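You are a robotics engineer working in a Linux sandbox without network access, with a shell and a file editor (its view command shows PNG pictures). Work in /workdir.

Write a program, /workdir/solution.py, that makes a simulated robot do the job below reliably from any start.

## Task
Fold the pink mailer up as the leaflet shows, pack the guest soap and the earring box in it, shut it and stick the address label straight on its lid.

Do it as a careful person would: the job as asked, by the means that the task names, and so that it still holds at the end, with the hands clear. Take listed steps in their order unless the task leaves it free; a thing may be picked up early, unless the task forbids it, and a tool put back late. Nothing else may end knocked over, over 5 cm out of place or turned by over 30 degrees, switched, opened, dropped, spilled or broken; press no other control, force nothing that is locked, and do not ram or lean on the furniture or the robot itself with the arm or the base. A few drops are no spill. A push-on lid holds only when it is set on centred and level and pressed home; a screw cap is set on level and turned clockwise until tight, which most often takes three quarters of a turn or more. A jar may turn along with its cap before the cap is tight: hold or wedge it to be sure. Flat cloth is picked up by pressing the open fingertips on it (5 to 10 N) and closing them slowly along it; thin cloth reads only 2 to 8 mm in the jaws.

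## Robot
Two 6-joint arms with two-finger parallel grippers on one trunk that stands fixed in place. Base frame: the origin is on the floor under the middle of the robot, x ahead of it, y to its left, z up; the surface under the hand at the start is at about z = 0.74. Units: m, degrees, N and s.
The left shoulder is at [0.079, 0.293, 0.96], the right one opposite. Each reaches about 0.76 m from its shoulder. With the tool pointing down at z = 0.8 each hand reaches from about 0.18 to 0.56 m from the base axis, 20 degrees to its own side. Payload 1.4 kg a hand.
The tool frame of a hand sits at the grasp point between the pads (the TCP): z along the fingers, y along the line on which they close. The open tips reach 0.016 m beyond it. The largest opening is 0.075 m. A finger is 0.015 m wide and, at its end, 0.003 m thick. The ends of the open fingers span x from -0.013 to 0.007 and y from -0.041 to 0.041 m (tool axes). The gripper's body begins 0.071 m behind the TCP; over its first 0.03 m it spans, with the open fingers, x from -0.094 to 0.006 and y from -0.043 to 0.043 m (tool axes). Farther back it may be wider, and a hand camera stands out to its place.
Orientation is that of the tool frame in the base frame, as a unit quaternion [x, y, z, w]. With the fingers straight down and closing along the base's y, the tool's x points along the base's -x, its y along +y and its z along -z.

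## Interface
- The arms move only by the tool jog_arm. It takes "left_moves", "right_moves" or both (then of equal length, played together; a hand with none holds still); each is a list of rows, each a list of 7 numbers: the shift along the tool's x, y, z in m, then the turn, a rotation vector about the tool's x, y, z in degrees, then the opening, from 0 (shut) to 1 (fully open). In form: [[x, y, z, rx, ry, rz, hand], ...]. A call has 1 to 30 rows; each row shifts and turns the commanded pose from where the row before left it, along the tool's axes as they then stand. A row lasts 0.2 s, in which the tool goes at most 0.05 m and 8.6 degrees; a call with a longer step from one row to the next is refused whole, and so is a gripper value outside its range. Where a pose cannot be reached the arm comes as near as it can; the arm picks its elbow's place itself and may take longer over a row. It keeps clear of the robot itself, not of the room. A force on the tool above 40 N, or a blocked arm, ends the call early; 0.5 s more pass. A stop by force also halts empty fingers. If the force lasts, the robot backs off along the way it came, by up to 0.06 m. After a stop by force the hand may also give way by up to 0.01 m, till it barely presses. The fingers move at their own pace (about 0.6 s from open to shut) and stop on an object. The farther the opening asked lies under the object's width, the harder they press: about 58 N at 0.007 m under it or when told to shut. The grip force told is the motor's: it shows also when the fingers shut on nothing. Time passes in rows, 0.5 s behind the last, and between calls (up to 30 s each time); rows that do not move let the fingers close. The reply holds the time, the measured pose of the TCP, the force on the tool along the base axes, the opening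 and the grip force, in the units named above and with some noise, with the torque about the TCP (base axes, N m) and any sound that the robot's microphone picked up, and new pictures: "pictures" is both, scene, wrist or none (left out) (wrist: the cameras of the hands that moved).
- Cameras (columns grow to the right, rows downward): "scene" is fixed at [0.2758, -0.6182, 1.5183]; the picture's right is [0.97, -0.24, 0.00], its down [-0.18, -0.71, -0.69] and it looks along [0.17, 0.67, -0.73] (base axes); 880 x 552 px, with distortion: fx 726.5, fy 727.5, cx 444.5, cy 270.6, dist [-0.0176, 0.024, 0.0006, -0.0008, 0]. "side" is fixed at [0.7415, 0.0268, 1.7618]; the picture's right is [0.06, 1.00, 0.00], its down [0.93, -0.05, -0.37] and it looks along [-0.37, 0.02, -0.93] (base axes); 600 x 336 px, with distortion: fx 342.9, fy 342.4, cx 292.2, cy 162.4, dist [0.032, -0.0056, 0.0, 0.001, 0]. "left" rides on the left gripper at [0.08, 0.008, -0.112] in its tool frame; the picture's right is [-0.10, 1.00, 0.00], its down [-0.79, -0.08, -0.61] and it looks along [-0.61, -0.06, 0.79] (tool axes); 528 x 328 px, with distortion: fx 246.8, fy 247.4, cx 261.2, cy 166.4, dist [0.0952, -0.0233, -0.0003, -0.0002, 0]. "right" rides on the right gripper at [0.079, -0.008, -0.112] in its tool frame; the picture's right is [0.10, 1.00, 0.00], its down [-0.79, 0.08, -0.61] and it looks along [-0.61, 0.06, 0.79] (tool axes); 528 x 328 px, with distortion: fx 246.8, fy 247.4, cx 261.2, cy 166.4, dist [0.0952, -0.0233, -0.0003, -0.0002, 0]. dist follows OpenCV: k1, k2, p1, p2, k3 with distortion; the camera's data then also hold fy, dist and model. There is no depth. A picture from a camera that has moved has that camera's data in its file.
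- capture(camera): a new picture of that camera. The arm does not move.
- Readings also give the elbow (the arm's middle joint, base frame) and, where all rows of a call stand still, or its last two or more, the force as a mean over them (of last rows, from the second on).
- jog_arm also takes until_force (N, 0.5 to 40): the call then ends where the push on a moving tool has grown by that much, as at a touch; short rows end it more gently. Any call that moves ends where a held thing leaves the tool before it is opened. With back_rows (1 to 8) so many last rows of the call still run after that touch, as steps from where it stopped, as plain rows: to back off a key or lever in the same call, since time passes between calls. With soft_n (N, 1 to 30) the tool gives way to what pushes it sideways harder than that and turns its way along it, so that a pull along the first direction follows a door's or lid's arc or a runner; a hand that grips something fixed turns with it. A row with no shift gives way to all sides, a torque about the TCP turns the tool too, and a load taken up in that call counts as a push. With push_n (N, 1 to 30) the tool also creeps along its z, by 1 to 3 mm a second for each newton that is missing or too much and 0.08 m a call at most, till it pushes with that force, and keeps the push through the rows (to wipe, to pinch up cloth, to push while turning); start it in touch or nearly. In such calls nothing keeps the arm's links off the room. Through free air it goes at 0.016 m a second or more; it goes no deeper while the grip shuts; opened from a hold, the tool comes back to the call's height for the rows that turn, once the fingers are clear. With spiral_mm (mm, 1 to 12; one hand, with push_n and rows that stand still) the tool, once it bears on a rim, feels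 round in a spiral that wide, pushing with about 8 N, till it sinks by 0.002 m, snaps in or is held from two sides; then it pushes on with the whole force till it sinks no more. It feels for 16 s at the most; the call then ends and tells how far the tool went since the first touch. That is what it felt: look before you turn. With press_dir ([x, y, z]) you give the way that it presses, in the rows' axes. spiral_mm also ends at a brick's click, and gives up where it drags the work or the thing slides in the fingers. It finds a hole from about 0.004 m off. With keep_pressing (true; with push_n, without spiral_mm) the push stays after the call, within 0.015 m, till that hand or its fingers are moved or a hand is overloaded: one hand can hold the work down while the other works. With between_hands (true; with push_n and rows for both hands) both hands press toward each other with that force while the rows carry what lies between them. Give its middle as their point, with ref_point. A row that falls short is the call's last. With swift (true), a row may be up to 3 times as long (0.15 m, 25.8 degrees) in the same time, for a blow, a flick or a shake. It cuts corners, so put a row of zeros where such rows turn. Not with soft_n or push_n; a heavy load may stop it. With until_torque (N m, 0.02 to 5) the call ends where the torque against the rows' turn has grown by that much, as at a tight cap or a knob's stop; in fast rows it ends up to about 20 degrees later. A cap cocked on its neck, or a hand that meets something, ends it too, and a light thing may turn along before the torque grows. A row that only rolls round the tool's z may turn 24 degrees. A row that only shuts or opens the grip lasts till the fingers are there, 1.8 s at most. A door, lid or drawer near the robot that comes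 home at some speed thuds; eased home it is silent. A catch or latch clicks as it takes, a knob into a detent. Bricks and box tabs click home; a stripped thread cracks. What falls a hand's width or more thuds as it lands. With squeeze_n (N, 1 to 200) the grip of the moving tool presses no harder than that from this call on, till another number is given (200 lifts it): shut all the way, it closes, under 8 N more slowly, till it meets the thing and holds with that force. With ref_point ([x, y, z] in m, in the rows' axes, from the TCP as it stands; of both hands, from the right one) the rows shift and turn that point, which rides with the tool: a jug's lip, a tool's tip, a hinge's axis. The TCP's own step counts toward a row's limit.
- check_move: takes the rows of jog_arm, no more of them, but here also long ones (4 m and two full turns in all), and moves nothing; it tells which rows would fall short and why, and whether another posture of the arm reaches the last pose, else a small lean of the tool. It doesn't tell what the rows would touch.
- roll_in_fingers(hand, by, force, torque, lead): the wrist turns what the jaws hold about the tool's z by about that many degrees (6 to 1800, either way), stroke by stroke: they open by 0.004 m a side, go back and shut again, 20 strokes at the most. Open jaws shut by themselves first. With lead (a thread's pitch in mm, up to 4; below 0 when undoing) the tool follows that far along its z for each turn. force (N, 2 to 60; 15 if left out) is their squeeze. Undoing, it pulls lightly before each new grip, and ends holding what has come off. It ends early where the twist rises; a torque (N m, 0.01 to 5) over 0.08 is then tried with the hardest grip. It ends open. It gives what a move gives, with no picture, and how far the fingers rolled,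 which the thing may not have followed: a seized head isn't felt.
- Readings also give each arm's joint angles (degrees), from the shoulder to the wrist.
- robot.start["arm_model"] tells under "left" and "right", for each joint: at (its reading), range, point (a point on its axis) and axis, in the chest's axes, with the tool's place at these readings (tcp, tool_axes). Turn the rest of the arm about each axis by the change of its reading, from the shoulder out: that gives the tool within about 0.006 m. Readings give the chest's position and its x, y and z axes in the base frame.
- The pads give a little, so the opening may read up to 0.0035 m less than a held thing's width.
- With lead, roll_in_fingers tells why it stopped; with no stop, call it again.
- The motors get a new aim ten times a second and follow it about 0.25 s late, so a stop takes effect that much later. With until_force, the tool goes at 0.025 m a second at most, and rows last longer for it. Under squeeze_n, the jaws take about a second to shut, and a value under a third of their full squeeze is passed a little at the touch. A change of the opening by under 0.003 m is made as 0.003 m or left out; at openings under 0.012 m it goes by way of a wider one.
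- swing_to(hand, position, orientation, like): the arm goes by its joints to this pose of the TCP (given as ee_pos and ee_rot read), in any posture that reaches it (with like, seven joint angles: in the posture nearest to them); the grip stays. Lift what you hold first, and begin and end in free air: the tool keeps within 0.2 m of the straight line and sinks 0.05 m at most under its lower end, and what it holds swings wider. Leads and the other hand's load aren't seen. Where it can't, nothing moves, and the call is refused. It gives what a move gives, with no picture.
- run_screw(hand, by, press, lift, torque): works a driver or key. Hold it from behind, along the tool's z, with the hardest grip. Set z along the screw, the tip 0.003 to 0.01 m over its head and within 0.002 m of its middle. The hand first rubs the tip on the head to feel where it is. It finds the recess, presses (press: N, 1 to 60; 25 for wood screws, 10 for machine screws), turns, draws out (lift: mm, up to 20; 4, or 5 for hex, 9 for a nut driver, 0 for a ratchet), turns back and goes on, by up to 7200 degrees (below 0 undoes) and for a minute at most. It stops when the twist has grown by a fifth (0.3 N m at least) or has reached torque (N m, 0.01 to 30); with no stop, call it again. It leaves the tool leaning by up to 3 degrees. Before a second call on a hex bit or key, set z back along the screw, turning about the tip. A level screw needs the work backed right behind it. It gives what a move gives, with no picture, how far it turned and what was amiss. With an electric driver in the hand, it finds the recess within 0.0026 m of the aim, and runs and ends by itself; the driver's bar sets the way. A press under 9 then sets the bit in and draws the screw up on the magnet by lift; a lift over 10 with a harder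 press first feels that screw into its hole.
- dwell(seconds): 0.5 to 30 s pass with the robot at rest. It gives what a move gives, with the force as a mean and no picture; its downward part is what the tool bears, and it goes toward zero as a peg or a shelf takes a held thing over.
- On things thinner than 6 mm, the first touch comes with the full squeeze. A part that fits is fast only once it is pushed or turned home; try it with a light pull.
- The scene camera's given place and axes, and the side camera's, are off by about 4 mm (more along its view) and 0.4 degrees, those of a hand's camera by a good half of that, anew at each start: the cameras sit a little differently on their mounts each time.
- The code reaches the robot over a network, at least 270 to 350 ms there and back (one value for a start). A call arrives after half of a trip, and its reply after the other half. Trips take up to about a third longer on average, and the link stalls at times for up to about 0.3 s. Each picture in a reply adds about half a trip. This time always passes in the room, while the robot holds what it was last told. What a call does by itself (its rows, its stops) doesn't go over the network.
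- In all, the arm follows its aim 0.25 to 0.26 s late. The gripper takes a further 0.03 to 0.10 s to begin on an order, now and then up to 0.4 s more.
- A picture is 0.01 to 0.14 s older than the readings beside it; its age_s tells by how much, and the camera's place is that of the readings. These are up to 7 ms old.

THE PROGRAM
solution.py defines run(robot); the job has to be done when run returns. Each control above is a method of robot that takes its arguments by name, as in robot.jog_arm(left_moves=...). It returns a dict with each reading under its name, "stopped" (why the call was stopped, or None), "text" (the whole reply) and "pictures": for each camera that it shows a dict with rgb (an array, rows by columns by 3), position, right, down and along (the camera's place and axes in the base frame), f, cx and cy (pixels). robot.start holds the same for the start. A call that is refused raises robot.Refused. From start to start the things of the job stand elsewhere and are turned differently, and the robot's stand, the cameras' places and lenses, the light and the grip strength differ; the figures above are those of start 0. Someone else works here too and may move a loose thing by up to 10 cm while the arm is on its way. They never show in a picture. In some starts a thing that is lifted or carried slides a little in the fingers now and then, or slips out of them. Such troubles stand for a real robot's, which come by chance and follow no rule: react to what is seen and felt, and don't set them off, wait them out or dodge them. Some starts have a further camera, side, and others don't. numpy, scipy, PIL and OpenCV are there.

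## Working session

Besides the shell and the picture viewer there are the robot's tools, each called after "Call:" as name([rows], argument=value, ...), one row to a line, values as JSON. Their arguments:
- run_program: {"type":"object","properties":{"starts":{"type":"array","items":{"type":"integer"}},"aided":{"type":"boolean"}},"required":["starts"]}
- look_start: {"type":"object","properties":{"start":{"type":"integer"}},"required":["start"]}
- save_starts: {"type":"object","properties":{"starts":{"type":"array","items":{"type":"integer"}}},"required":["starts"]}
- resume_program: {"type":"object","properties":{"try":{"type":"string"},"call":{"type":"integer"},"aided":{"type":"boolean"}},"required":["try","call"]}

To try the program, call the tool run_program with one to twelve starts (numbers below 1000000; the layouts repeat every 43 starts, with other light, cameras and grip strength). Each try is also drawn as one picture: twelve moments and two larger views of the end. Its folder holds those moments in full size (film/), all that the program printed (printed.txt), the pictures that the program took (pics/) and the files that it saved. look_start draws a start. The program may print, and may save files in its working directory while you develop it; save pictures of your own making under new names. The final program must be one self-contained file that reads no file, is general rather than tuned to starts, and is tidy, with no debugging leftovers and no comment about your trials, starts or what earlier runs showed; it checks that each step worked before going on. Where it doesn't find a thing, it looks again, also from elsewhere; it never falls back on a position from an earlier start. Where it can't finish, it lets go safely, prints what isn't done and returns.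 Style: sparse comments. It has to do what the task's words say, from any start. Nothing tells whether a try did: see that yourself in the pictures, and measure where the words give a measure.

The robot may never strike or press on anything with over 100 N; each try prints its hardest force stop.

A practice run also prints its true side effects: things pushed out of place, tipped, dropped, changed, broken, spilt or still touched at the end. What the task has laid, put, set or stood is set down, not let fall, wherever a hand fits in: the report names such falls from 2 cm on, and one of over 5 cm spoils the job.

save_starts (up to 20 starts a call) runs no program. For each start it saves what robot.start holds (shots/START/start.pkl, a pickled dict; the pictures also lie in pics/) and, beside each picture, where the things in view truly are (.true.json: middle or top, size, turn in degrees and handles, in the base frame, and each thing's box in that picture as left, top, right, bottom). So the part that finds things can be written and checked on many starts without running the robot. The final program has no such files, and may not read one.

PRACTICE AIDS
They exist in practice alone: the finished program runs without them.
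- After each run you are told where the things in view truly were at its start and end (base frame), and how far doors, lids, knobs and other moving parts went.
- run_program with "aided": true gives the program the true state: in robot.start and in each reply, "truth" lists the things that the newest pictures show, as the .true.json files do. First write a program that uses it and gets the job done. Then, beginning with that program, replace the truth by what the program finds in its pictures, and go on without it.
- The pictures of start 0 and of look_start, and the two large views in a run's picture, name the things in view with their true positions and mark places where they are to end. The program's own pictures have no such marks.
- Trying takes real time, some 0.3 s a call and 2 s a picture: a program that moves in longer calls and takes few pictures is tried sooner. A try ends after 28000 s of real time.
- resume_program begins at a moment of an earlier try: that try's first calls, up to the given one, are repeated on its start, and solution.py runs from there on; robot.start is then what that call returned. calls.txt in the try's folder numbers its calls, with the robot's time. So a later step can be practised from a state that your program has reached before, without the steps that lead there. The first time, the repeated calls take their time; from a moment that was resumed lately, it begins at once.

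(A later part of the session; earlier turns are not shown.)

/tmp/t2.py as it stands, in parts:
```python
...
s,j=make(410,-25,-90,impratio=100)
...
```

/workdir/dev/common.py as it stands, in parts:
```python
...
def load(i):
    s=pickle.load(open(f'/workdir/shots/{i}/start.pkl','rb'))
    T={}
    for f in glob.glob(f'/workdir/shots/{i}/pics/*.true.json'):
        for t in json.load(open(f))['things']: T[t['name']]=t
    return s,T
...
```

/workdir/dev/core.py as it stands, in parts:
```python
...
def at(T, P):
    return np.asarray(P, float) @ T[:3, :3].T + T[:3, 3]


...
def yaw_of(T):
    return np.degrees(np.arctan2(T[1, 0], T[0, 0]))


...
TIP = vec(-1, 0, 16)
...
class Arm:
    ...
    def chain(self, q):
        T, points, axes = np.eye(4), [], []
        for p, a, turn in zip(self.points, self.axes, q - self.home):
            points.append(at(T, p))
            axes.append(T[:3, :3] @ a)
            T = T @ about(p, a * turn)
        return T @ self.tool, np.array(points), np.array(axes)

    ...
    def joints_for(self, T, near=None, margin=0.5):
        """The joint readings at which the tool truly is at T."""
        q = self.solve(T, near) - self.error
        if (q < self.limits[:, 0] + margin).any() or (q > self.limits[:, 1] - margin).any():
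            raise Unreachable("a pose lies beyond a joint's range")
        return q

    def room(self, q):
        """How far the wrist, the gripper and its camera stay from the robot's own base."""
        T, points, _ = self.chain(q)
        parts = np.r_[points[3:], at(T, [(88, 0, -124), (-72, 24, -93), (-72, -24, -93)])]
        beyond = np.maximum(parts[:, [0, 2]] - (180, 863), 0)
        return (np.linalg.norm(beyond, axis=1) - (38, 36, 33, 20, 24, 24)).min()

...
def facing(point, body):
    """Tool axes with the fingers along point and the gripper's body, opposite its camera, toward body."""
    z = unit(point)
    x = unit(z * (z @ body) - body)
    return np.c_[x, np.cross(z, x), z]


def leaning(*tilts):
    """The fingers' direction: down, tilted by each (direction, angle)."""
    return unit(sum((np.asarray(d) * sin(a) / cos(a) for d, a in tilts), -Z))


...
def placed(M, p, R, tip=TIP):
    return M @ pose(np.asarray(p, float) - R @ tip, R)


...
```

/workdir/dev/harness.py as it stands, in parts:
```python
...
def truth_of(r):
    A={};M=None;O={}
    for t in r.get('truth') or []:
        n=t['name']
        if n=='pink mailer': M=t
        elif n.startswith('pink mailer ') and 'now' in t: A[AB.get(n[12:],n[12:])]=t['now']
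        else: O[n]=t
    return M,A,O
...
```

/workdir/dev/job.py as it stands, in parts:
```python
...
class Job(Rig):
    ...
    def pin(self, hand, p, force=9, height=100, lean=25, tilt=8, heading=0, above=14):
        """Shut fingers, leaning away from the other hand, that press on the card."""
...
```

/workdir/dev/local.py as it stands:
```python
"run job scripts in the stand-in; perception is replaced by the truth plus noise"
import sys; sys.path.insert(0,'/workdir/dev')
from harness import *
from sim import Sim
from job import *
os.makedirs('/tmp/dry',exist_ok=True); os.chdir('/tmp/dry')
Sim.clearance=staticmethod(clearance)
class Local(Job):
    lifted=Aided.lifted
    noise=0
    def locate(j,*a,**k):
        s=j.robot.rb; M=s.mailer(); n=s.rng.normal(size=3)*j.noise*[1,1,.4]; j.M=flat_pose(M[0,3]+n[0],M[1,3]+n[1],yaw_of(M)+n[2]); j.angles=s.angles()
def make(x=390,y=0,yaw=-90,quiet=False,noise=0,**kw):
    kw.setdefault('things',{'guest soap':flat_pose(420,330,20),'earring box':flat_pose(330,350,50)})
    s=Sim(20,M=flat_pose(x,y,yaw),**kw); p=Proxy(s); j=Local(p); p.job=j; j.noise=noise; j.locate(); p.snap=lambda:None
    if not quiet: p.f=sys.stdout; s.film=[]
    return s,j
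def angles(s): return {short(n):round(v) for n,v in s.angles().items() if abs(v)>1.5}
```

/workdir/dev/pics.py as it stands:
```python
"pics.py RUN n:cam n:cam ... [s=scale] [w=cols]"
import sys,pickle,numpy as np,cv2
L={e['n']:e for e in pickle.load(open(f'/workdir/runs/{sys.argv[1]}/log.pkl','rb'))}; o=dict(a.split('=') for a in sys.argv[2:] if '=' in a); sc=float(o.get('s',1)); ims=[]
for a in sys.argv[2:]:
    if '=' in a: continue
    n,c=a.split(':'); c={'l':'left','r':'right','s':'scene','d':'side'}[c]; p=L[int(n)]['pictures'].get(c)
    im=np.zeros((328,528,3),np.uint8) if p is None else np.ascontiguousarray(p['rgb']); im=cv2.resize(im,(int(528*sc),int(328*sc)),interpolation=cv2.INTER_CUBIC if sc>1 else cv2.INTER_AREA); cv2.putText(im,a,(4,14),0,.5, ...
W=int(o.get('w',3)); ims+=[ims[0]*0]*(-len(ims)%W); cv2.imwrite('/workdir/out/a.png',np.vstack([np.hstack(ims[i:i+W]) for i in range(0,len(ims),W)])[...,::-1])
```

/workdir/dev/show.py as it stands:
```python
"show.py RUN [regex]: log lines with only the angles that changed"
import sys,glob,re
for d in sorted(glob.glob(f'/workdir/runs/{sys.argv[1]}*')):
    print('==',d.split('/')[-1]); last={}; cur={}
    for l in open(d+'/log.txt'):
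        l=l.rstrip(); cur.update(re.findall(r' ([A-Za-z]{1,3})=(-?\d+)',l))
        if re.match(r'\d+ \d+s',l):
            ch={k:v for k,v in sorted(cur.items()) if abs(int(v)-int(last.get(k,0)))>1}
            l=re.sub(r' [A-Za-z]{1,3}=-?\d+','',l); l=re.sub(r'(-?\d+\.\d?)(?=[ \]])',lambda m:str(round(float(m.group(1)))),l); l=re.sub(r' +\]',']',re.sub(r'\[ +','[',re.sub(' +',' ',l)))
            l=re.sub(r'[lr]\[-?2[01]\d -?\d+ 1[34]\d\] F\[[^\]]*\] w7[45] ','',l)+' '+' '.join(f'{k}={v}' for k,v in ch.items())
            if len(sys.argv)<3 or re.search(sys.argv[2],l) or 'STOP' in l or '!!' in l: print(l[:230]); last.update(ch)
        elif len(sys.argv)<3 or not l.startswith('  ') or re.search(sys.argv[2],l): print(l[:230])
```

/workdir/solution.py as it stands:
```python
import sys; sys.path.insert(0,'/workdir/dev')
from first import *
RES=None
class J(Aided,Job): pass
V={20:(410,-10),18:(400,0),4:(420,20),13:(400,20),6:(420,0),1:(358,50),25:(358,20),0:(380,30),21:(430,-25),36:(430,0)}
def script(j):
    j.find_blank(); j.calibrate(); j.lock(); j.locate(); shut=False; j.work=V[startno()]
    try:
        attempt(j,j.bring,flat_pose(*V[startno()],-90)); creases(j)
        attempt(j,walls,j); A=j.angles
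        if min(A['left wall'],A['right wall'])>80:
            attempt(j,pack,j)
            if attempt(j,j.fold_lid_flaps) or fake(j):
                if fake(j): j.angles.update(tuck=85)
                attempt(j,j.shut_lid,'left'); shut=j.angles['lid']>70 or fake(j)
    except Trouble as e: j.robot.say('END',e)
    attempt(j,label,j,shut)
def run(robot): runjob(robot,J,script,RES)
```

```bash
cd /workdir && python dev/show.py 043_start21 'raise_back|roll_side|take_back|let_go|walls' | tail -24 | cut -c1-200; python dev/show.py 043_start4 'raise_back|roll_side|let_go|walls' | tail -16| cut -c1-200; python dev/show.py 027_start18 'roll_side' | head
```

```text
89 282s take_back_ear:338 l[-85 98 42] F[1 4 15] w2 M(-8,-3,1,t21) B=21 F=76 LBE=89 LFE=92 LW=33 RFE=95 RW=34
90 289s raise_back:351 l[-87 67 55] F[0 1 7] w2 M(-6,-5,2) B=29
91 291s raise_back:351 l[-87 61 56] F[-1 2 6] w2 M(-6,-4,3) B=36
92 295s take_back_ear:338 r[89 63 50] F[0 -1 2] w2 M(-9,-3,1) 
93 298s raise_back:354 l[-85 44 99] F[3 3 -3] w36 M(-9,-4,1) 
94 305s raise_back:356 r[89 30 47] F[0 -2 8] w2 M(-9,-2,2) B=77
95 307s raise_back:356 r[89 26 42] F[2 -6 19] w2 M(-9,-1,2) B=81
96 311s raise_back:360 r[88 18 38] F[0 0 19] w2 M(-9,-1,2,t1) B=87
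97 313s raise_back:364 r[92 -8 43] F[-1 4 4] w2 M(-3,-29,2,t1) 
98 315s raise_back:366 r[88 13 40] F[-1 3 8] w2 M(-8,-6,1) 
99 319s roll_side:376 l[-196 -10 48] F[-2 1 3] w0 M(-8,-2,1) 
100 324s roll_side:380 l[-83 -10 49] F[-12 -5 7] w66 M(21,-18,13) LBE=127 LFE=96 LI=5 LT=50 LW=92 LWg=-5 RBE=105
101 328s roll_side:383 l[-67 -2 21] F[0 1 2] w36 M(14,-9,6) LBE=91 LFE=89 LI=94 LT=66 LW=89 RBE=98 RFE=93 RW=32
102 331s roll_side:384 l[-78 -2 19] F[8 5 0] w9 M(5,-9,5) LI=113 RBE=96
108 344s let_go:403 r[85 2 121] F[0 2 -3] w30 M(5,-11,4,t1) F=80 L=-2 LT=68 RBE=92
109 347s walls:34 M(5,-11,4,t1) LWg=-2
110 351s roll_side:376 r[195 -10 50] F[2 2 0] w0 M(-8,-3,-0,t1) 
111 356s roll_side:380 r[77 -10 55] F[2 3 0] w67 M(-8,-3,-0,t1) RBE=109 RFE=98 RI=11 RT=67 RW=91
112 359s roll_side:383 r[75 -6 21] F[-1 -1 3] w35 M(-9,-4,-0) RBE=92 RFE=93 RI=72 RT=80
113 362s roll_side:384 r[88 -6 19] F[-2 1 1] w8 M(-9,-4,-0) RBE=90 RFE=90 RI=112 RT=68
119 374s walls:38 l[-119 9 12] F[4 -1 6] w8 r[59 -9 16] F[5 -2 2] w8 M(-35,-5,-0) RI=108 RT=72
120 377s let_go:403 l[-135 -11 81] F[-1 0 -2] w24 M(-44,-11,1,t1) LI=70 LT=37 LW=52 RI=110
121 380s let_go:403 r[68 -30 87] F[1 0 -3] w24 M(-12,-39,6,t24) LW=48 RI=104 RT=60 RW=89
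wall 1874
72 239s raise_back:356 r[89 24 38] F[1 -3 15] w2 M(-2,-5,-1) B=90
73 241s raise_back:364 r[92 9 39] F[-1 4 4] w2 M(2,-17,-2) B=92
74 243s raise_back:366 r[89 21 36] F[3 -3 15] w2 M(-1,-5,-1) 
75 247s roll_side:376 l[-198 -10 50] F[-1 0 2] w0 M(-1,-5,-1) 
76 252s roll_side:380 l[-81 -6 56] F[-5 -1 4] w66 M(6,-6,0) LBE=104 LFE=94 LI=21 LT=53 LW=91 LWg=-4 RBE=92
77 255s roll_side:383 l[-74 -4 20] F[-2 -3 3] w35 M(6,-6,0) LBE=99 LI=96 LT=59
78 258s roll_side:384 l[-85 -4 18] F[2 3 0] w8 M(6,-6,0) LBE=90 LFE=90 LI=120
84 272s let_go:403 r[87 6 111] F[1 2 -3] w30 M(5,-6,0,t1) F=80 L=-2 LI=118 LT=62
85 275s walls:34 M(5,-6,0,t1) LWg=-1
86 279s roll_side:376 r[194 -13 48] F[1 -1 2] w0 M(-1,-6,-1,t1) 
87 284s roll_side:380 r[76 -8 53] F[3 -3 2] w66 M(-5,-4,0) RBE=104 RI=10 RT=69 RW=91
88 293s roll_side:383 r[72 -4 20] F[2 0 3] w35 M(-5,-4,0) RBE=92 RFE=89 RI=76 RT=76 RW=88
89 296s roll_side:384 r[85 -4 18] F[1 -3 0] w8 M(-6,-4,0) RBE=90 RI=112 RT=68 RW=90
95 309s let_go:403 l[-98 -29 82] F[-1 0 -2] w24 M(-6,-4,0) LFE=88 LI=72 LT=36 LW=52 RI=110 RT=70
96 313s let_go:403 r[99 -30 79] F[-1 2 -3] w24 M(24,-28,1,t21) LBE=88 LI=74 RI=104 RT=62
wall 1593
== 027_start18
104 294s roll_side:336 l[-238 2 8] F[0 -1 3] w0 M(-12,-0,2) B=89 F=83 LI=6 LT=15 RBE=90 RFE=96 RI=13 RT=9
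105 300s roll_side:340 l[-78 4 56] F[-3 -3 4] w66 M(-11,-1,3) LBE=92 LFE=94 LI=18 LT=62 LW=90
106 305s roll_side:343 l[-75 7 20] F[-1 -2 2] w35 M(-10,-1,3) LFE=90 LI=62 LT=90 RBE=92
107 308s roll_side:344 l[-88 7 19] F[4 2 1] w8 M(-9,-1,3) LBE=90 LI=111 LT=69
wall 278
```

```bash
cd /workdir && python dev/pics.py 043_start21 99:l 100:l 101:l 99:r 100:r 101:r w=3 && grep -n "def roll_side" -A22 dev/job_ctx9.py
```

```text
331:    def roll_side(self, hand):
332-        """Scoops a side flap up, turns its inner wall over the ears and pinches its tab into the slot."""
333-        s = SIDE[hand]
334-        crease, R = Crease((s * 93.3, -2), -s * X, 61), upright(Y, 33)
335-        stroke = Stroke(self, hand, crease.tilted(R, 42), crease.inward).arrive(crease.point(-140, 8), 70)
336-        self.run(stroke, pictures="wrist")
337-        for u, z, tilt, gap in ((-118, 9, 42, 0), (-100, 20, 42, 0), (-82, 38, 42, 30), (-62, 57, 42, 58),
338-                                (-35, 74, 42, 66), (-5, 82, 42, 70), (22, 80, 42, 70), (42, 72, 40, 66)):
339-            stroke.to(crease.point(u, z), crease.tilted(R, tilt), gap)
340-        self.run(stroke, pictures="wrist")
341-        for u, z, tilt, gap in ((52, 55, 24, 61), (49, 36, 10, 54), (40, 22, 2, 44), (31, 14, 0, 35)):
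342-            stroke.to(crease.point(u, z), crease.tilted(R, tilt), gap)
343-        self.run(stroke, pictures="wrist", squeeze_n=200)
344-        self.run(stroke.to(crease.point(4, 14), gap=0, rows=4).wait(2), pictures="wrist")
345-        return stroke
346-
347-    def let_go(self, stroke, gap=30):
348-        self.run(stroke.to(gap=gap / 2).wait(1), pictures="wrist")
349-        self.run(stroke.to(gap=gap).by(-70 * stroke.R[:, 2], step=25), pictures="wrist")
350-
351-    def slide(self, way, force=7):
352-        """Two fingertips press on the blank and take it through the places in way."""
353-        moves = [inv(self.M) @ M for M in way]
```

View /workdir/out/a.png

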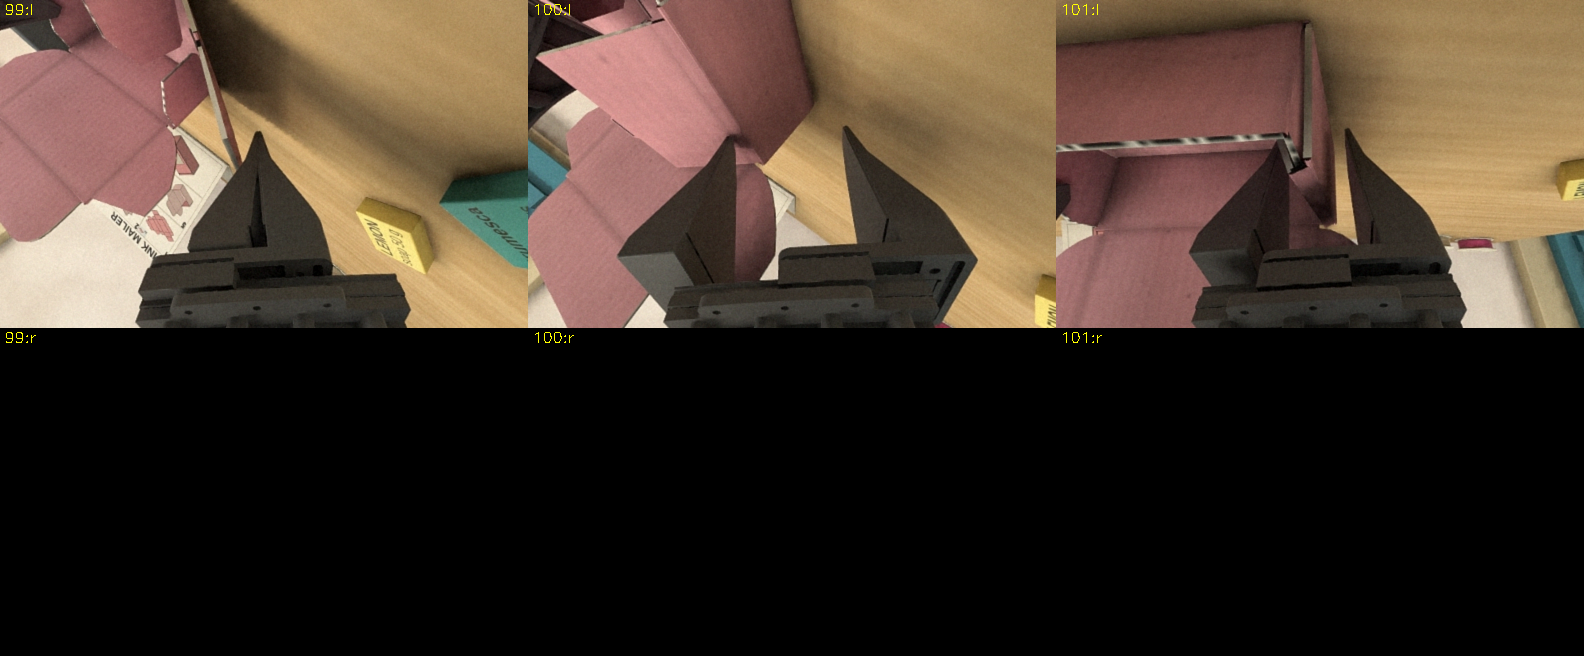

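```bash
cd /workdir && cat > /tmp/cs.py <<'E'
import sys,pickle; sys.path.insert(0,'/workdir/dev')
from harness import *
for run,n in (('043_start1',73),('043_start6',63),('043_start6',69),('043_start1',66),('043_start25',None)):
    L={e['n']:e for e in pickle.load(open(f'/workdir/runs/{run}/log.pkl','rb'))}; S=pickle.load(open(f'/workdir/runs/{run}/states.pkl','rb'))
    ns=[n] if n else [k for k,e in L.items() if e['tag']=='crease_side:305']
    for n in ns:
        e=L[n]; J=pickle.loads(S[n]); h='right' if 'right_moves' in e['kw'] else 'left'; arm=J['arms'][h]; q=np.array(e[h+'_joint angles'])[Arm.JOINTS]
        T,P,_=arm.chain(q); print(run,n,h,'q',q,'err',arm.error,'room',round(arm.room(q)),'M',J['M'][:2,3]); print('  tip',at(T,TIP),'cam',at(T,(88,0,-124)),'body',at(T,[(-16,24,-93),(-16,-24,-93),(-72,24,-93),(-72,-24,-93)]).round().tolist(),'J',P[2:].round().tolist())
    M,A,O=truth_of(L[min(L)]); st,TT=common.load(int(run.split('start')[1])); print('  feeder',TT.get('label feeder'),TT.get('address label'))
E
python /tmp/cs.py; cat dev/common.py
```

```text
043_start1 73 right q [  3.5   4.9 159.4 -11.9  59.8  32.7] err [ 2.4 -2.6  2.9 -5.7  0.   1.4] room 3 M [364.4  63.5]
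  tip [ 289.1 -174.4  791.9] cam [ 157.5 -211.4  885.9] body [[268.0, -220.0, 893.0], [257.0, -256.0, 863.0], [318.0, -243.0, 901.0], [307.0, -279.0, 871.0]] J [[102.0, -298.0, 1223.0], [226.0, -290.0, 1004.0], [295.0, -286.0, 956.0], [273.0, -270.0, 911.0]]
  feeder None {'name': 'address label', 'centre': [0.378, -0.335, 0.815], 'size': [0.09, 0.066, 0.0], 'yaw': -123.0, 'tilt': 0, 'foot_top_z': [0.815, 0.816]}
043_start6 63 right q [-11.   33.3 118.   16.6  43.9   0. ] err [-0.2 -0.5  0.5 -0.   2.3  0.9] room 89 M [441.8  -8.2]
  tip [ 414.1 -235.3  789.7] cam [ 289.4 -313.7  865.9] body [[398.0, -295.0, 884.0], [398.0, -329.0, 850.0], [451.0, -306.0, 895.0], [452.0, -340.0, 862.0]] J [[222.0, -332.0, 1181.0], [389.0, -364.0, 995.0], [442.0, -375.0, 931.0], [414.0, -343.0, 898.0]]
  feeder {'name': 'label feeder', 'centre': [0.456, -0.342, 0.777], 'size': [0.12, 0.118, 0.075], 'yaw': -68.0, 'tilt': 0, 'foot_top_z': [0.74, 0.815], 'box': [-18, 156, -11, 168]} {'name': 'address label', 'centre': [0.409, -0.36, 0.815], 'size': [0.09, 0.066, 0.0], 'yaw': -68.0, 'tilt': 0, 'foot_top_z': [0.815, 0.816]}
043_start6 69 right q [-11.3  34.3 117.9  15.7  41.4   2.1] err [-0.2 -0.5  0.5 -0.   2.3  0.9] room 90 M [441.8  -8.2]
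  tip [ 415.1 -230.7  791.4] cam [ 290.1 -310.6  865.6] body [[399.0, -295.0, 882.0], [398.0, -327.0, 847.0], [453.0, -307.0, 893.0], [452.0, -339.0, 857.0]] J [[225.0, -333.0, 1178.0], [390.0, -366.0, 989.0], [443.0, -377.0, 925.0], [415.0, -344.0, 894.0]]
  feeder {'name': 'label feeder', 'centre': [0.456, -0.342, 0.777], 'size': [0.12, 0.118, 0.075], 'yaw': -68.0, 'tilt': 0, 'foot_top_z': [0.74, 0.815], 'box': [-18, 156, -11, 168]} {'name': 'address label', 'centre': [0.409, -0.36, 0.815], 'size': [0.09, 0.066, 0.0], 'yaw': -68.0, 'tilt': 0, 'foot_top_z': [0.815, 0.816]}
043_start1 66 left q [-14.9  35.9 119.   20.8  46.5 -19.2] err [-3.   0.7 -0.1  3.8  0.  -1. ] room 71 M [366.2  67.6]
  tip [388.  267.6 759.1] cam [270.9 358.2 834. ] body [[382.0, 357.0, 827.0], [373.0, 321.0, 857.0], [435.0, 357.0, 844.0], [426.0, 321.0, 874.0]] J [[229.0, 345.0, 1174.0], [382.0, 385.0, 978.0], [425.0, 397.0, 907.0], [395.0, 364.0, 878.0]]
  feeder None {'name': 'address label', 'centre': [0.378, -0.335, 0.815], 'size': [0.09, 0.066, 0.0], 'yaw': -123.0, 'tilt': 0, 'foot_top_z': [0.815, 0.816]}
043_start25 60 left q [-10.1  34.2 124.9  11.4  46.1  -7.9] err [-0.7 -0.6  0.6  0.9  0.3  0.6] room 62 M [374.   24.3]
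  tip [381.1 232.9 757.3] cam [262.  319.3 833.8] body [[372.0, 324.0, 823.0], [367.0, 288.0, 854.0], [426.0, 328.0, 837.0], [421.0, 292.0, 869.0]] J [[226.0, 329.0, 1178.0], [367.0, 354.0, 971.0], [418.0, 363.0, 904.0], [388.0, 333.0, 873.0]]
043_start25 67 right q [ -1.6  22.6 152.  -20.8  54.   23. ] err [ 0.5 -0.8  1.3 -1.8 -0.4 -0.8] room -9 M [375.1  20.3]
  tip [ 325.3 -186.8  758.1] cam [ 191.2 -237.2  841.9] body [[301.0, -237.0, 856.0], [295.0, -273.0, 824.0], [353.0, -256.0, 867.0], [347.0, -292.0, 836.0]] J [[181.0, -304.0, 1204.0], [264.0, -306.0, 965.0], [332.0, -308.0, 916.0], [310.0, -286.0, 873.0]]
  feeder None {'name': 'address label', 'centre': [0.536, -0.273, 0.815], 'size': [0.09, 0.066, 0.0], 'yaw': -125.0, 'tilt': 0, 'foot_top_z': [0.815, 0.816]}
import json,glob,pickle,os,math
import numpy as np, cv2
def load(i):
    s=pickle.load(open(f'/workdir/shots/{i}/start.pkl','rb'))
    T={}
    for f in glob.glob(f'/workdir/shots/{i}/pics/*.true.json'):
        for t in json.load(open(f))['things']: T[t['name']]=t
    return s,T
def project(c,P):
    P=np.asarray(P,float)
    d=P-np.asarray(c['position'])
    z=d@np.asarray(c['along']); x=d@np.asarray(c['right'])/z; y=d@np.asarray(c['down'])/z
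    k1,k2,p1,p2,k3=c['dist']
    r2=x*x+y*y; g=1+k1*r2+k2*r2*r2+k3*r2**3
    xd=x*g+2*p1*x*y+p2*(r2+2*x*x); yd=y*g+p1*(r2+2*y*y)+2*p2*x*y
    bad=(z<0.02)|(r2>2.2)
    u=np.where(bad,-1e4,c['f']*xd+c['cx']); v=np.where(bad,-1e4,c['fy']*yd+c['cy'])
    return np.stack([u,v],-1)
def rectify(c,o,ex,ey,w,h,res):
    u,v=np.meshgrid(np.arange(w),np.arange(h))
    P=np.asarray(o)+res*((u-w/2)[...,None]*np.asarray(ex)+(v-h/2)[...,None]*np.asarray(ey))
    m=project(c,P).astype(np.float32)
    return cv2.remap(np.ascontiguousarray(c['rgb']),m[...,0],m[...,1],cv2.INTER_CUBIC)
def save(n,im): cv2.imwrite(n,im[...,::-1])
```

```bash
cd /workdir && ls runs/027_start18 && cat runs/027_start18/solution.py 2>/dev/null | head -40; python dev/show.py 027_start18 'seat|script' | cut -c1-170; grep -il leaflet runs/04[13]*/printed.txt runs/04[13]*/*.txt 2>/dev/null | head -3; sed -n 1,143p dev/sim.py | cut -c1-260
```

```text
calls.txt
film
film.png
log.pkl
log.txt
pics
printed.txt
solution.py
states.pkl
import sys; sys.path.insert(0,'/workdir/dev')
from harness import *
from job import *
from first import *
RES=('025_start18',103)
class J(Aided,Job): pass
def script(j):
    A=lambda n:j.robot.A.get(n,0)
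    def seat(hand):
        s=SIDE[hand]; ok=lambda:A(hand+' top')>82
        st=j.roll_side(hand)
        for sq in (20,9):
            j.run(st.wait(3),squeeze_n=sq,pictures='wrist'); j.robot.say('  grip',j.reply[hand+'_grasp_force'])
            if ok(): return st
        for f in (10,18,26):
            j.run(st.to(force=-f*Z,rows=2).wait(1),pictures='wrist')
            if ok(): return st
        j.run(st.to(rows=2),squeeze_n=200)
        for a in (8,8,-16,-8):
            j.run(st.to(R=rot(Y*s*a)@st.R,rows=3).wait(1),pictures='wrist')
            if ok(): return st
        return st
    j.locate()
    st=seat('left')
    j.run(st.to(gap=16).wait(1),pictures='wrist',squeeze_n=200)
    j.run(st.to(st.p+X*8,gap=34).wait(1),pictures='wrist')
def run(robot): runjob(robot,J,script,RES)
== 027_start18
108 310s seat:13 l[-88 7 19] F[3 3 1] w9 M(-9,-1,3) B=89 F=83 LBE=90 LFE=90 LI=111 LT=69 LW=90 RBE=92 RFE=96 RI=13 RT=9
109 311s seat:13 l[-88 7 19] F[4 2 1] w9 M(-9,-1,3) 
110 313s seat:16 l[-88 6 18] F[1 1 8] w9 M(-9,-1,3) 
111 315s seat:16 l[-89 4 15] F[2 1 13] w9 M(-9,-1,3) LI=102 LT=78
112 317s seat:16 l[-90 1 10] F[2 5 13] w9 M(-9,-1,3) LI=100 LT=80
113 318s seat:18 l[-87 6 15] F[1 2 0] w9 M(-9,-1,3) 
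114 320s seat:20 l[-101 4 14] F[11 7 0] w10 M(-23,-3,3) LI=102 LT=78 RBE=89
115 322s seat:20 l[-107 4 14] F[11 1 6] w14 M(-30,-4,3) F=88 LI=104 LT=75 RBE=87
116 324s seat:20 l[-95 5 19] F[-4 -4 1] w8 M(-19,-1,3,t2) LI=102 LT=79 RBE=90 RW=2
117 326s seat:20 l[-88 6 21] F[-11 -3 8] w9 M(-11,2,3,t2) LI=100 LT=81 RBE=93
118 328s script:25 l[-93 5 18] F[5 3 -3] w16 M(-11,1,4,t1) 
119 330s script:26 l[-97 2 18] F[1 0 -2] w34 M(-11,1,4,t1) 
wall 278
"dev only: rough local stand-in (own MuJoCo model) for trying motions quickly"
import sys; sys.path.insert(0,'/workdir/dev')
from core import *
import mujoco, common, copy
LONG={'front':'front wall','back':'back wall','lid':'lid','tuck':'tuck flap'}
for h in HANDS:
    for a,b in (('front ear','front ear'),('back ear','back ear'),('lid wing','wing'),('outer wall','wall'),('wall top','top'),('inner wall','inner')): LONG[f'{h} {b}']=f'{h} {a}'
S=lambda v:' '.join(f'{x:.7g}' for x in np.ravel(v))
quat=lambda R:Rotation.from_matrix(R).as_quat()[[3,0,1,2]]
KPM=0.0065; SAT=float(__import__('os').environ.get('SAT',12))
K=vec(270,400,300,17,14,9); PHI=vec(.05,.2,.1,.6,.6,.7)
def prism(shape,z0,z1): return np.array([(x,y,z) for x,y in shape for z in (z0,z1)])/1000
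class Sim:
    class Refused(Exception): pass
    links=0
    def trace(s,names,calls):
        for n in names: print(n,' '.join(f'{np.degrees(q[s.hq[s.names.index(n)]]):.0f}' for c,t,q in s.frames if c in calls))
    clearance=staticmethod(lambda *a:(999,))
    def __init__(s,start=20,M=None,seed=0,err=0.0,keep=0.55,mu=1.3,mucard=0.35,tc=0.006,errors=None,things=None,angles=None,impratio=10,noslip=0,low=0,spin=0.01,pics=False):
        st,TR=common.load(start); s.rng=rng=np.random.default_rng(seed); s.st=st; s.keep=keep; s.pics=pics
        class R: start=st
        rig=Rig(R); s.arms=rig.arms; s.aim=dict(rig.aim); s.q={h:s.arms[h].solve(s.aim[h],rig.joints(h)) for h in HANDS}
        s.err=errors or {h:rng.normal(size=6)*err*vec(.4,.3,.3,1,1,1) for h in HANDS}
        t=TR['pink mailer']; M=flat_pose(1000*t['centre'][0],1000*t['centre'][1],t['yaw']) if M is None else M
        A=[];W=[];ACT=[]
        def mesh(n,V): A.append(f'<mesh name="{n}" vertex="{S(V)}"/>'); return f'type="mesh" mesh="{n}"'
        def panel(name,origin):
            par,pt,ax,shape=PANELS[name]; o=np.zeros(2) if par is None else np.array(pt,float); sh=np.array(shape,float); sh[:,0]=np.clip(sh[:,0],-220,220); sh[:,1]*=.985 if 'top' in name else 1
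            area=cv2.contourArea(sh.astype(np.float32))*1e-6; n=name.replace(' ','_')
            if par is None: x=f'<body name="base" pos="{S(at(M,(0,0,1.5))/1000)}" quat="{S(quat(M[:3,:3]))}"><freejoint/>'
            else:
                d=(sh-o)@np.cross(Z,ax)[:2]; L=np.ptp(sh[abs(d)<.01]@ax[:2]); k=KPM*L*(0.5 if 'inner' in name or 'top' in name else 1)
                x=f'<body name="{n}" pos="{S(np.r_[o-origin,0]/1000)}"><joint name="{n}" axis="{S(ax)}" range="{low} 172" stiffness="{k}" damping="{k*0.01}" armature="2e-5" solreflimit="0.004 1"/>'
            G=mesh(n,prism(sh-o,-1.5,1.5)) if par else 'type="box" size=".0933 .0515 .0015"'
            x+=f'<geom name="{n}" {G} mass="{area*0.45}" friction="{mucard}" rgba=".9 .6 .7 1" contype="1" conaffinity="7"/>'
            return x+''.join(panel(c,o) for c in PANELS if PANELS[c][0]==name)+'</body>'
        W.append(panel('base',np.zeros(2)))
        s.things=things or {n:flat_pose(1000*TR[n]['centre'][0],1000*TR[n]['centre'][1],TR[n]['yaw']) for n in ('guest soap','earring box')}
        for n,size,m,c in (('guest soap',(35,22.5,9),.06,'.9 .8 .3 1'),('earring box',(25,25,9),.02,'.2 .6 .6 1')):
            T=s.things[n]; W.append(f'<body name="{n}" pos="{S(at(T,(0,0,9))/1000)}" quat="{S(quat(T[:3,:3]))}"><freejoint/><geom name="{n}" type="box" size="{S(vec(*size)/1000)}" mass="{m}" friction="0.5" rgba="{c}" contype="1" conaffinity="7"/></body>')
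        for h in HANDS:
            arm=s.arms[h]; x='';last=np.zeros(3); P=arm.points
            for i in range(6):
                x+=f'<body gravcomp="1" pos="{S((P[i]-last)/1000)}"><joint name="{h}{i}" axis="{S(arm.axes[i])}" ref="{arm.home[i]}" armature="{(.2,.2,.1,.01,.005,.003)[i]}" damping="{K[i]*0.08}" frictionloss="{K[i]*np.radians(PHI[i])}" solreffriction="0.004 1
                if 1<=i<5: x+=f'<geom name="{h} link{i}" type="capsule" fromto="0 0 0 {S((P[i+1]-P[i])/1000)}" size="0.036" class="arm" group="1"/>'
                ACT.append(f'<position joint="{h}{i}" kp="{K[i]}"/>')
            x+=f'<body name="{h}" gravcomp="1" pos="{S((arm.tool[:3,3]-last)/1000)}" quat="{S(quat(arm.tool[:3,:3]))}"><inertial pos="-.04 0 -.1" mass=".5" diaginertia=".001 .001 .001"/>'
            x+=f'<geom name="{h} palm" type="box" pos="-.044 0 -.086" size=".05 .043 .015" class="arm"/><geom name="{h} motor" type="cylinder" pos="-.043 0 -.134" size=".033 .033" class="arm"/><geom name="{h} cam" type="box" pos=".088 0 -.126" size=".014 .02 .
            for k,sg in enumerate((1,-1)):
                x+=f'<body gravcomp="1"><joint name="{h}f{k}" type="slide" axis="0 {sg} 0" range="0 0.0375" armature="0.3" damping="100"/><inertial pos="0 0 -.03" mass=".05" diaginertia="1e-4 1e-4 1e-4"/>'
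                for m,secs in enumerate((((16,-6,5.5,3),(11,-10,7,3.4),(0,-18,7,4.6),(-10,-24.5,7.5,6.4)),((-10,-24.5,7.5,6.4),(-71,-65,8,28)))):
                    V=[(xx,sg*y,z) for z,a,b,t in secs for xx in (a,b) for y in (0,t)]
                    x+=f'<geom name="{h} finger{k}{m}" {mesh(f"{h}{k}{m}",np.array(V)/1000)} class="arm"/>'
                x+='</body>'; ACT.append(f'<position joint="{h}f{k}" kp="16000" forcerange="-58 58"/>')
            W.append(x+'</body>'*7)
        EQ=''.join(f'<joint joint1="{h}f0" joint2="{h}f1" solref="0.004 1"/>' for h in HANDS)
        xml=f'''<mujoco><option timestep="0.001" integrator="implicitfast" cone="elliptic" impratio="{impratio}" noslip_iterations="{noslip}"><flag multiccd="enable"/></option>
<default><geom solref="{tc} 1" solimp="0.95 0.99 0.001"/><default class="arm"><geom contype="2" conaffinity="0" condim="4" friction="{mu} {spin}" rgba=".25 .25 .28 1" mass="0"/></default></default>
<asset>{''.join(A)}</asset><worldbody><geom name="table" type="plane" pos="0 0 .74" size="2 2 1" friction="0.35" contype="4" conaffinity="3" rgba=".8 .65 .4 1"/>{''.join(W)}</worldbody><equality>{EQ}</equality><actuator>{''.join(ACT)}</actuator></mujoco>'''
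        s.m=m=mujoco.MjModel.from_xml_string(xml); s.d=d=mujoco.MjData(m)
        s.names=[n for n in PANELS if n!='base']; s.hq=np.array([m.joint(n.replace(' ','_')).qposadr[0] for n in s.names]); s.hj=np.array([m.joint(n.replace(' ','_')).id for n in s.names]); s.rest=np.zeros(len(s.names))
        s.jq={h:np.array([m.joint(f'{h}{i}').qposadr[0] for i in range(6)]) for h in HANDS}; s.fq={h:m.joint(h+'f0').qposadr[0] for h in HANDS}
        s.lag={h:[] for h in HANDS}; s.gap={h:75. for h in HANDS}; s.gaim=dict(s.gap); s.squeeze={h:58 for h in HANDS}; s.latched=set(); s.sounds=[]; s.frames=[]; s.film=None; s.hits={}; s.peak=0
        for h in HANDS: d.qpos[s.jq[h]]=np.radians(s.q[h]+s.err[h]); d.qpos[s.fq[h]:s.fq[h]+2]=.0375
        for n,a in (angles or {}).items(): i=s.names.index(n); s.rest[i]=a; d.qpos[s.hq[i]]=np.radians(a)
        s.advance(0.3,s.q,s.q); s.start={**st,**s.reply()}; s.start['pictures']={}
    def advance(s,dur,q0,q1):
        m,d=s.m,s.d; n=int(round(dur/0.01))
        for i in range(n):
            for k,h in enumerate(HANDS):
                s.lag[h].append(q0[h]+(q1[h]-q0[h])*(i+1)/n); s.lag[h]=s.lag[h][-12:]; d.ctrl[8*k:8*k+6]=np.radians(s.lag[h][0]+s.err[h]); s.gap[h]+=np.clip(s.gaim[h]-s.gap[h],-1.25,1.25); d.ctrl[8*k+6:8*k+8]=(s.gap[h]-(3 if s.gaim[h]==0 else 0))/2000
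            a=np.degrees(d.qpos[s.hq]); m.qpos_spring[s.hq]=np.radians(a-SAT*np.tanh((a-s.rest)/SAT)); mujoco.mj_step(m,d,10); a=np.degrees(d.qpos[s.hq])
            free=np.array([n.split()[0] not in s.latched or n.split()[-1] not in('wall','top','inner') for n in s.names]) if s.latched else True
            s.rest=np.where(free,np.minimum(np.maximum(s.rest,np.where(a>9,s.keep*(a-9),-99)),a+9),s.rest)
            if i%5==0:
                for h in HANDS:
                    I=[s.names.index(f'{h} {x}') for x in('wall','top','inner')]
                    if h not in s.latched and a[I[0]]>80 and a[I].sum()>255:
                        x=at(panel_poses(dict(zip(s.names,a)))[h+' inner'],(SIDE[h]*221,0,1.5))
                        if abs(x[0])>85 and x[2]<6: s.latched.add(h); s.rest[I]=90; m.jnt_stiffness[s.hj[I]]*=20; m.dof_damping[m.jnt_dofadr[s.hj[I]]]*=40; m.dof_armature[m.jnt_dofadr[s.hj[I]]]=3e-4; s.sounds.append('click')
                for c in d.contact[:d.ncon] if s.film is not None else ():
                    a,b=sorted((m.geom(c.geom1).name,m.geom(c.geom2).name),key=lambda n:' ' not in n or not n.startswith(HANDS))
                    if a.startswith(HANDS) and ' ' in a: s.hits[(a.rstrip('01') if 'link' in a else a[:-1] if 'finger' in a else a,b)]=1
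        if s.film is not None: s.frames.append((len(s.film),d.time,d.qpos.copy()))
    def force(s,h):
        m,d=s.m,s.d; F=np.zeros(3); f=np.zeros(6)
        for i,c in enumerate(d.contact[:d.ncon]):
            for g,sg in ((c.geom1,-1),(c.geom2,1)):
                if m.geom(g).name.startswith(h+' '): mujoco.mj_contactForce(m,d,i,f); F+=sg*c.frame.reshape(3,3).T@f[:3]
        return F
    def body(s,n): b=s.d.body(n); return pose(b.xpos*1000,b.xmat.reshape(3,3))
    def mailer(s): return s.body('base')@pose((0,0,-1.5))
    def angles(s): return dict(zip(s.names,np.degrees(s.d.qpos[s.hq])))
    def reply(s,stopped=None):
        r=dict(clock=s.d.time,stopped=stopped,pictures={},text='')
        for h in HANDS:
            q=np.degrees(s.d.qpos[s.jq[h]])-s.err[h]; T=s.arms[h].forward(q)
            r.update({h+'_ee_pos':T[:3,3]/1000,h+'_ee_rot':Rotation.from_matrix(T[:3,:3]).as_quat(),h+'_joint angles':np.insert(q,2,0),h+'_contact_force':s.force(h),h+'_moment':np.zeros(3),h+'_width':2*s.d.qpos[s.fq[h]]})
        info=lambda n,T:dict(name=n,centre=T[:3,3]/1000,yaw=yaw_of(T),tilt=int(np.degrees(np.arccos(min(1,T[2,2])))))
        r['truth']=[info('pink mailer',s.body('base'))]+[info(n,s.body(n)) for n in s.things]+[dict(name='pink mailer '+LONG[n],now=a) for n,a in s.angles().items()]
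        if s.sounds: r['heard']=' '.join(s.sounds); s.sounds=[]
        if s.hits: r['hits']=' '.join(sorted(f"{a[0]}.{a.split()[1].replace('finger','f')}>{''.join(w[0] for w in b.split('_')).upper()+'g'*('wing' in b) if '_' in b else b[:5]}" for a,b in s.hits)); s.hits={}
        return r
    def jog_arm(s,left_moves=None,right_moves=None,pictures='none',squeeze_n=None):
        rows={h:v for h,v in zip(HANDS,(left_moves,right_moves)) if v}; n=len(next(iter(rows.values()))); assert 0<n<=30
        if s.film is not None: s.film.append(n)
        for h in rows:
            if squeeze_n: k=8*HANDS.index(h); s.m.actuator_forcerange[k+6:k+8]=vec(-1,1)*min(squeeze_n,58)
        s.advance(0.2,s.q,s.q); short=None; near=(999,)
        for i in range(n):
            q=dict(s.q)
            for h,v in rows.items():
                row=np.array(v[i]); assert np.linalg.norm(row[:3])<=0.05 and np.linalg.norm(row[3:6])<=8.6,row
                s.aim[h]=s.aim[h]@nudge(row[:6]*[1000,1000,1000,1,1,1]); s.gaim[h]=row[6]*75
                try: q[h]=s.arms[h].joints_for(s.aim[h],q[h],-0.3)
                except Unreachable: short=f'{h} row {i+1}'
            s.advance(0.2,s.q,q); s.q=q; near=min(near,s.clearance(s.arms,q,s.gap)+(i,)); s.peak=max(s.peak,*(np.linalg.norm(s.force(h)) for h in rows))
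        s.advance(0.45,s.q,s.q); r=s.reply(); s.advance(0.2,s.q,s.q)
        if short: r['out of reach']=short
        if s.peak>38: r['hits']=r.get('hits','')+f' FORCE {s.peak:.0f}'
        if near[0]<32: r['hits']=r.get('hits','')+f' NEAR {near}'
        s.peak=0
        return r
    def swing_to(s,**k): return s.reply()
    def dwell(s,seconds): s.advance(seconds,s.q,s.q); return s.reply()
    def save(s): return copy.deepcopy({k:getattr(s,k) for k in('aim','q','rest','gap','gaim','latched')}),s.d.qpos.copy(),s.m.jnt_stiffness.copy(),s.m.dof_damping.copy()
    def load(s,x): s.lag={h:[] for h in HANDS}; s.__dict__.update(copy.deepcopy(x[0])); s.d.qpos[:]=x[1]; s.d.qvel[:]=0; s.m.jnt_stiffness[:]=x[2]; s.m.dof_damping[:]=x[3]; s.advance(0.05,s.q,s.q)
    def rays(s,eye,V):
        n=len(V); g=np.zeros(n,np.int32); t=np.zeros(n); N=np.zeros(3*n)
        mujoco.mj_multiRay(s.m,s.d,eye/1000,V.ravel(),np.array([1,s.links,0,0,0,0],np.uint8),1,-1,g,t,N,n,10.); N=N.reshape(-1,3)
        return g,t,s.m.geom_rgba[g,:3]*(0.62+0.38*N@unit((-.3,.45,.8)))[:,None]*(g>=0)[:,None]
    def shot(s,M,target,frm,span=260,w=300,hh=225,dist=900):
        eye=at(M,np.array(target)+dist*unit(frm)); z=unit(at(M,target)-eye); x=unit(np.cross(z,Z)); y=np.cross(z,x)
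        u,v=np.meshgrid(np.arange(w)-w/2,np.arange(hh)-hh/2); V=z+(u[...,None]*x+v[...,None]*y)*span/w/dist
        g,t,c=s.rays(eye,V.reshape(-1,3)); im=(c.reshape(hh,w,3)*255).astype(np.uint8); g=g.reshape(hh,w)
        im[:-1,:-1][(g[:-1,:-1]!=g[1:,:-1])|(g[:-1,:-1]!=g[:-1,1:])]//=2
        return im
    def sheet(s,M,calls,target,frm,count=15,span=260,name='out/a.png'):
        F=[f for f in s.frames if f[0] in calls]; F=[F[i] for i in sorted(set(np.linspace(0,len(F)-1,count).round().astype(int)))]; keep=s.d.qpos.copy(); ims=[]
        for c,t,q in F:
            s.d.qpos[:]=q; mujoco.mj_kinematics(s.m,s.d); im=s.shot(M,target,frm,span); cv2.putText(im,f'{c} {t:.1f}',(4,14),0,.45,(255,255,0),1); ims.append(im)
        s.d.qpos[:]=keep; mujoco.mj_forward(s.m,s.d); W=5 if len(ims)>12 else 4; ims+=[ims[0]*0]*(-len(ims)%W)
        common.save('/workdir/'+name,np.vstack([np.hstack(ims[i:i+W]) for i in range(0,len(ims),W)]))
```

```bash
cd /workdir && cat > /tmp/cs2.py <<'E'
import sys,pickle; sys.path.insert(0,'/workdir/dev')
from first import *
class J(Aided,Job): pass
S=pickle.load(open('runs/043_start18/states.pkl','rb')); L={e['n']:e for e in pickle.load(open('runs/043_start18/log.pkl','rb'))}
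n=57; j=J.__new__(J); j.__dict__.update(pickle.loads(S[n])); j.reply=L[n]; print(j.M[:2,3],yaw_of(j.M)); arm=j.arms['left']; print(arm.limits.T, arm.points, arm.error)
try: j.pin('left',(-30,84),12,110,lean=18,tilt=-3,heading=10,above=30)
except Trouble: traceback.print_exc(limit=-4)
R=facing(leaning((X,18),(Y,-3)),X*cos(10)+Y*sin(10))
for z in (3,17,30,33,60,110):
    T=placed(j.M,(-30,84,z),R)
    try: print(z,arm.joints_for(T))
    except Trouble as e: print(z,e)
E
python /tmp/cs2.py; cat /tmp/t2.py; cat dev/lo.sh
```

```text
[422.4  -9.3] -102.74125962919089
[[-148.  -88.    2.  -88.    2. -118.]
 [ 173.  118.  175.   88.  178.  118.]] [[  60.2  300.1  919.3]
 [  76.8  289.   960.2]
 [ 153.7  237.5 1207.5]
 [ 363.1   97.4 1196.8]
 [ 396.5   75.1 1123.1]
 [ 363.7   96.8 1087.5]] [ 2.1 -1.5  1.3 -3.7  0.5  1.8]
3 a pose is out of reach
17 a pose is out of reach
30 a pose is out of reach
33 a pose is out of reach
60 a pose is out of reach
110 a pose is out of reach
import sys; sys.path.insert(0,'/workdir/dev')
from local import *
s,j=make(410,-25,-90,impratio=100)
j.clear()
for h in HANDS[::-1]: j.fold_back_ear(h)
j.clear()
j.crease_back('right'); j.clear()
j.fold_front('left')
for h in HANDS: j.fold_front_ear(h)
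j.clear(); n0=j.robot.n
pickle.dump((s.save(),j.aim),open('/tmp/half.pkl','wb'))
for h in HANDS: j.crease_side(h); j.clear()
n1=j.robot.n
hold=j.raise_back('right',flat_pose(410,-25,-90)); j.locate()
st=j.roll_side('left'); print(j.lock_side(st))
j.let_go(hold); j.run(j.aside('right'))
j.locate(); st2=j.roll_side('right'); print(j.lock_side(st2))
j.let_go(st,20); j.let_go(st2,20); j.clear()
pickle.dump((s.save(),j.aim),open('/tmp/box.pkl','wb'))
s.sheet(j.M,range(n0+1,n1+1),(0,0,40),(0.8,-0.5,0.4),span=450)
python3 $1 > /tmp/o.txt 2>&1; cp /tmp/o.txt /workdir/runs/zz/log.txt; python3 /workdir/dev/show.py zz "${2:-.}" | sed -E 's/([lr])\.f[01]>/\1>/g; s/([lr]>[A-Za-z]+) (([lr]>[A-Za-z]+ )*)\1 /\1 \2/g; s/([lr]>[A-Za-z]+) (([lr]>[A-Za-z]+ )*)\1 /\1 \2/g; s/!! hits://'Traceback (most recent call last):
  File "/workdir/dev/core.py", line 585, in route
    return self.line(hand, [self.command(hand, T) for T in poses], step, turn, start)
                            ~~~~~~~~~~~~^^^^^^^^^
  File "/workdir/dev/core.py", line 499, in command
    q = arm.joints_for(T, self.joints(hand))
  File "/workdir/dev/core.py", line 320, in joints_for
    q = self.solve(T, near) - self.error
        ~~~~~~~~~~^^^^^^^^^
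  File "/workdir/dev/core.py", line 316, in solve
    raise Unreachable("a pose is out of reach")
core.Unreachable: a pose is out of reach
```

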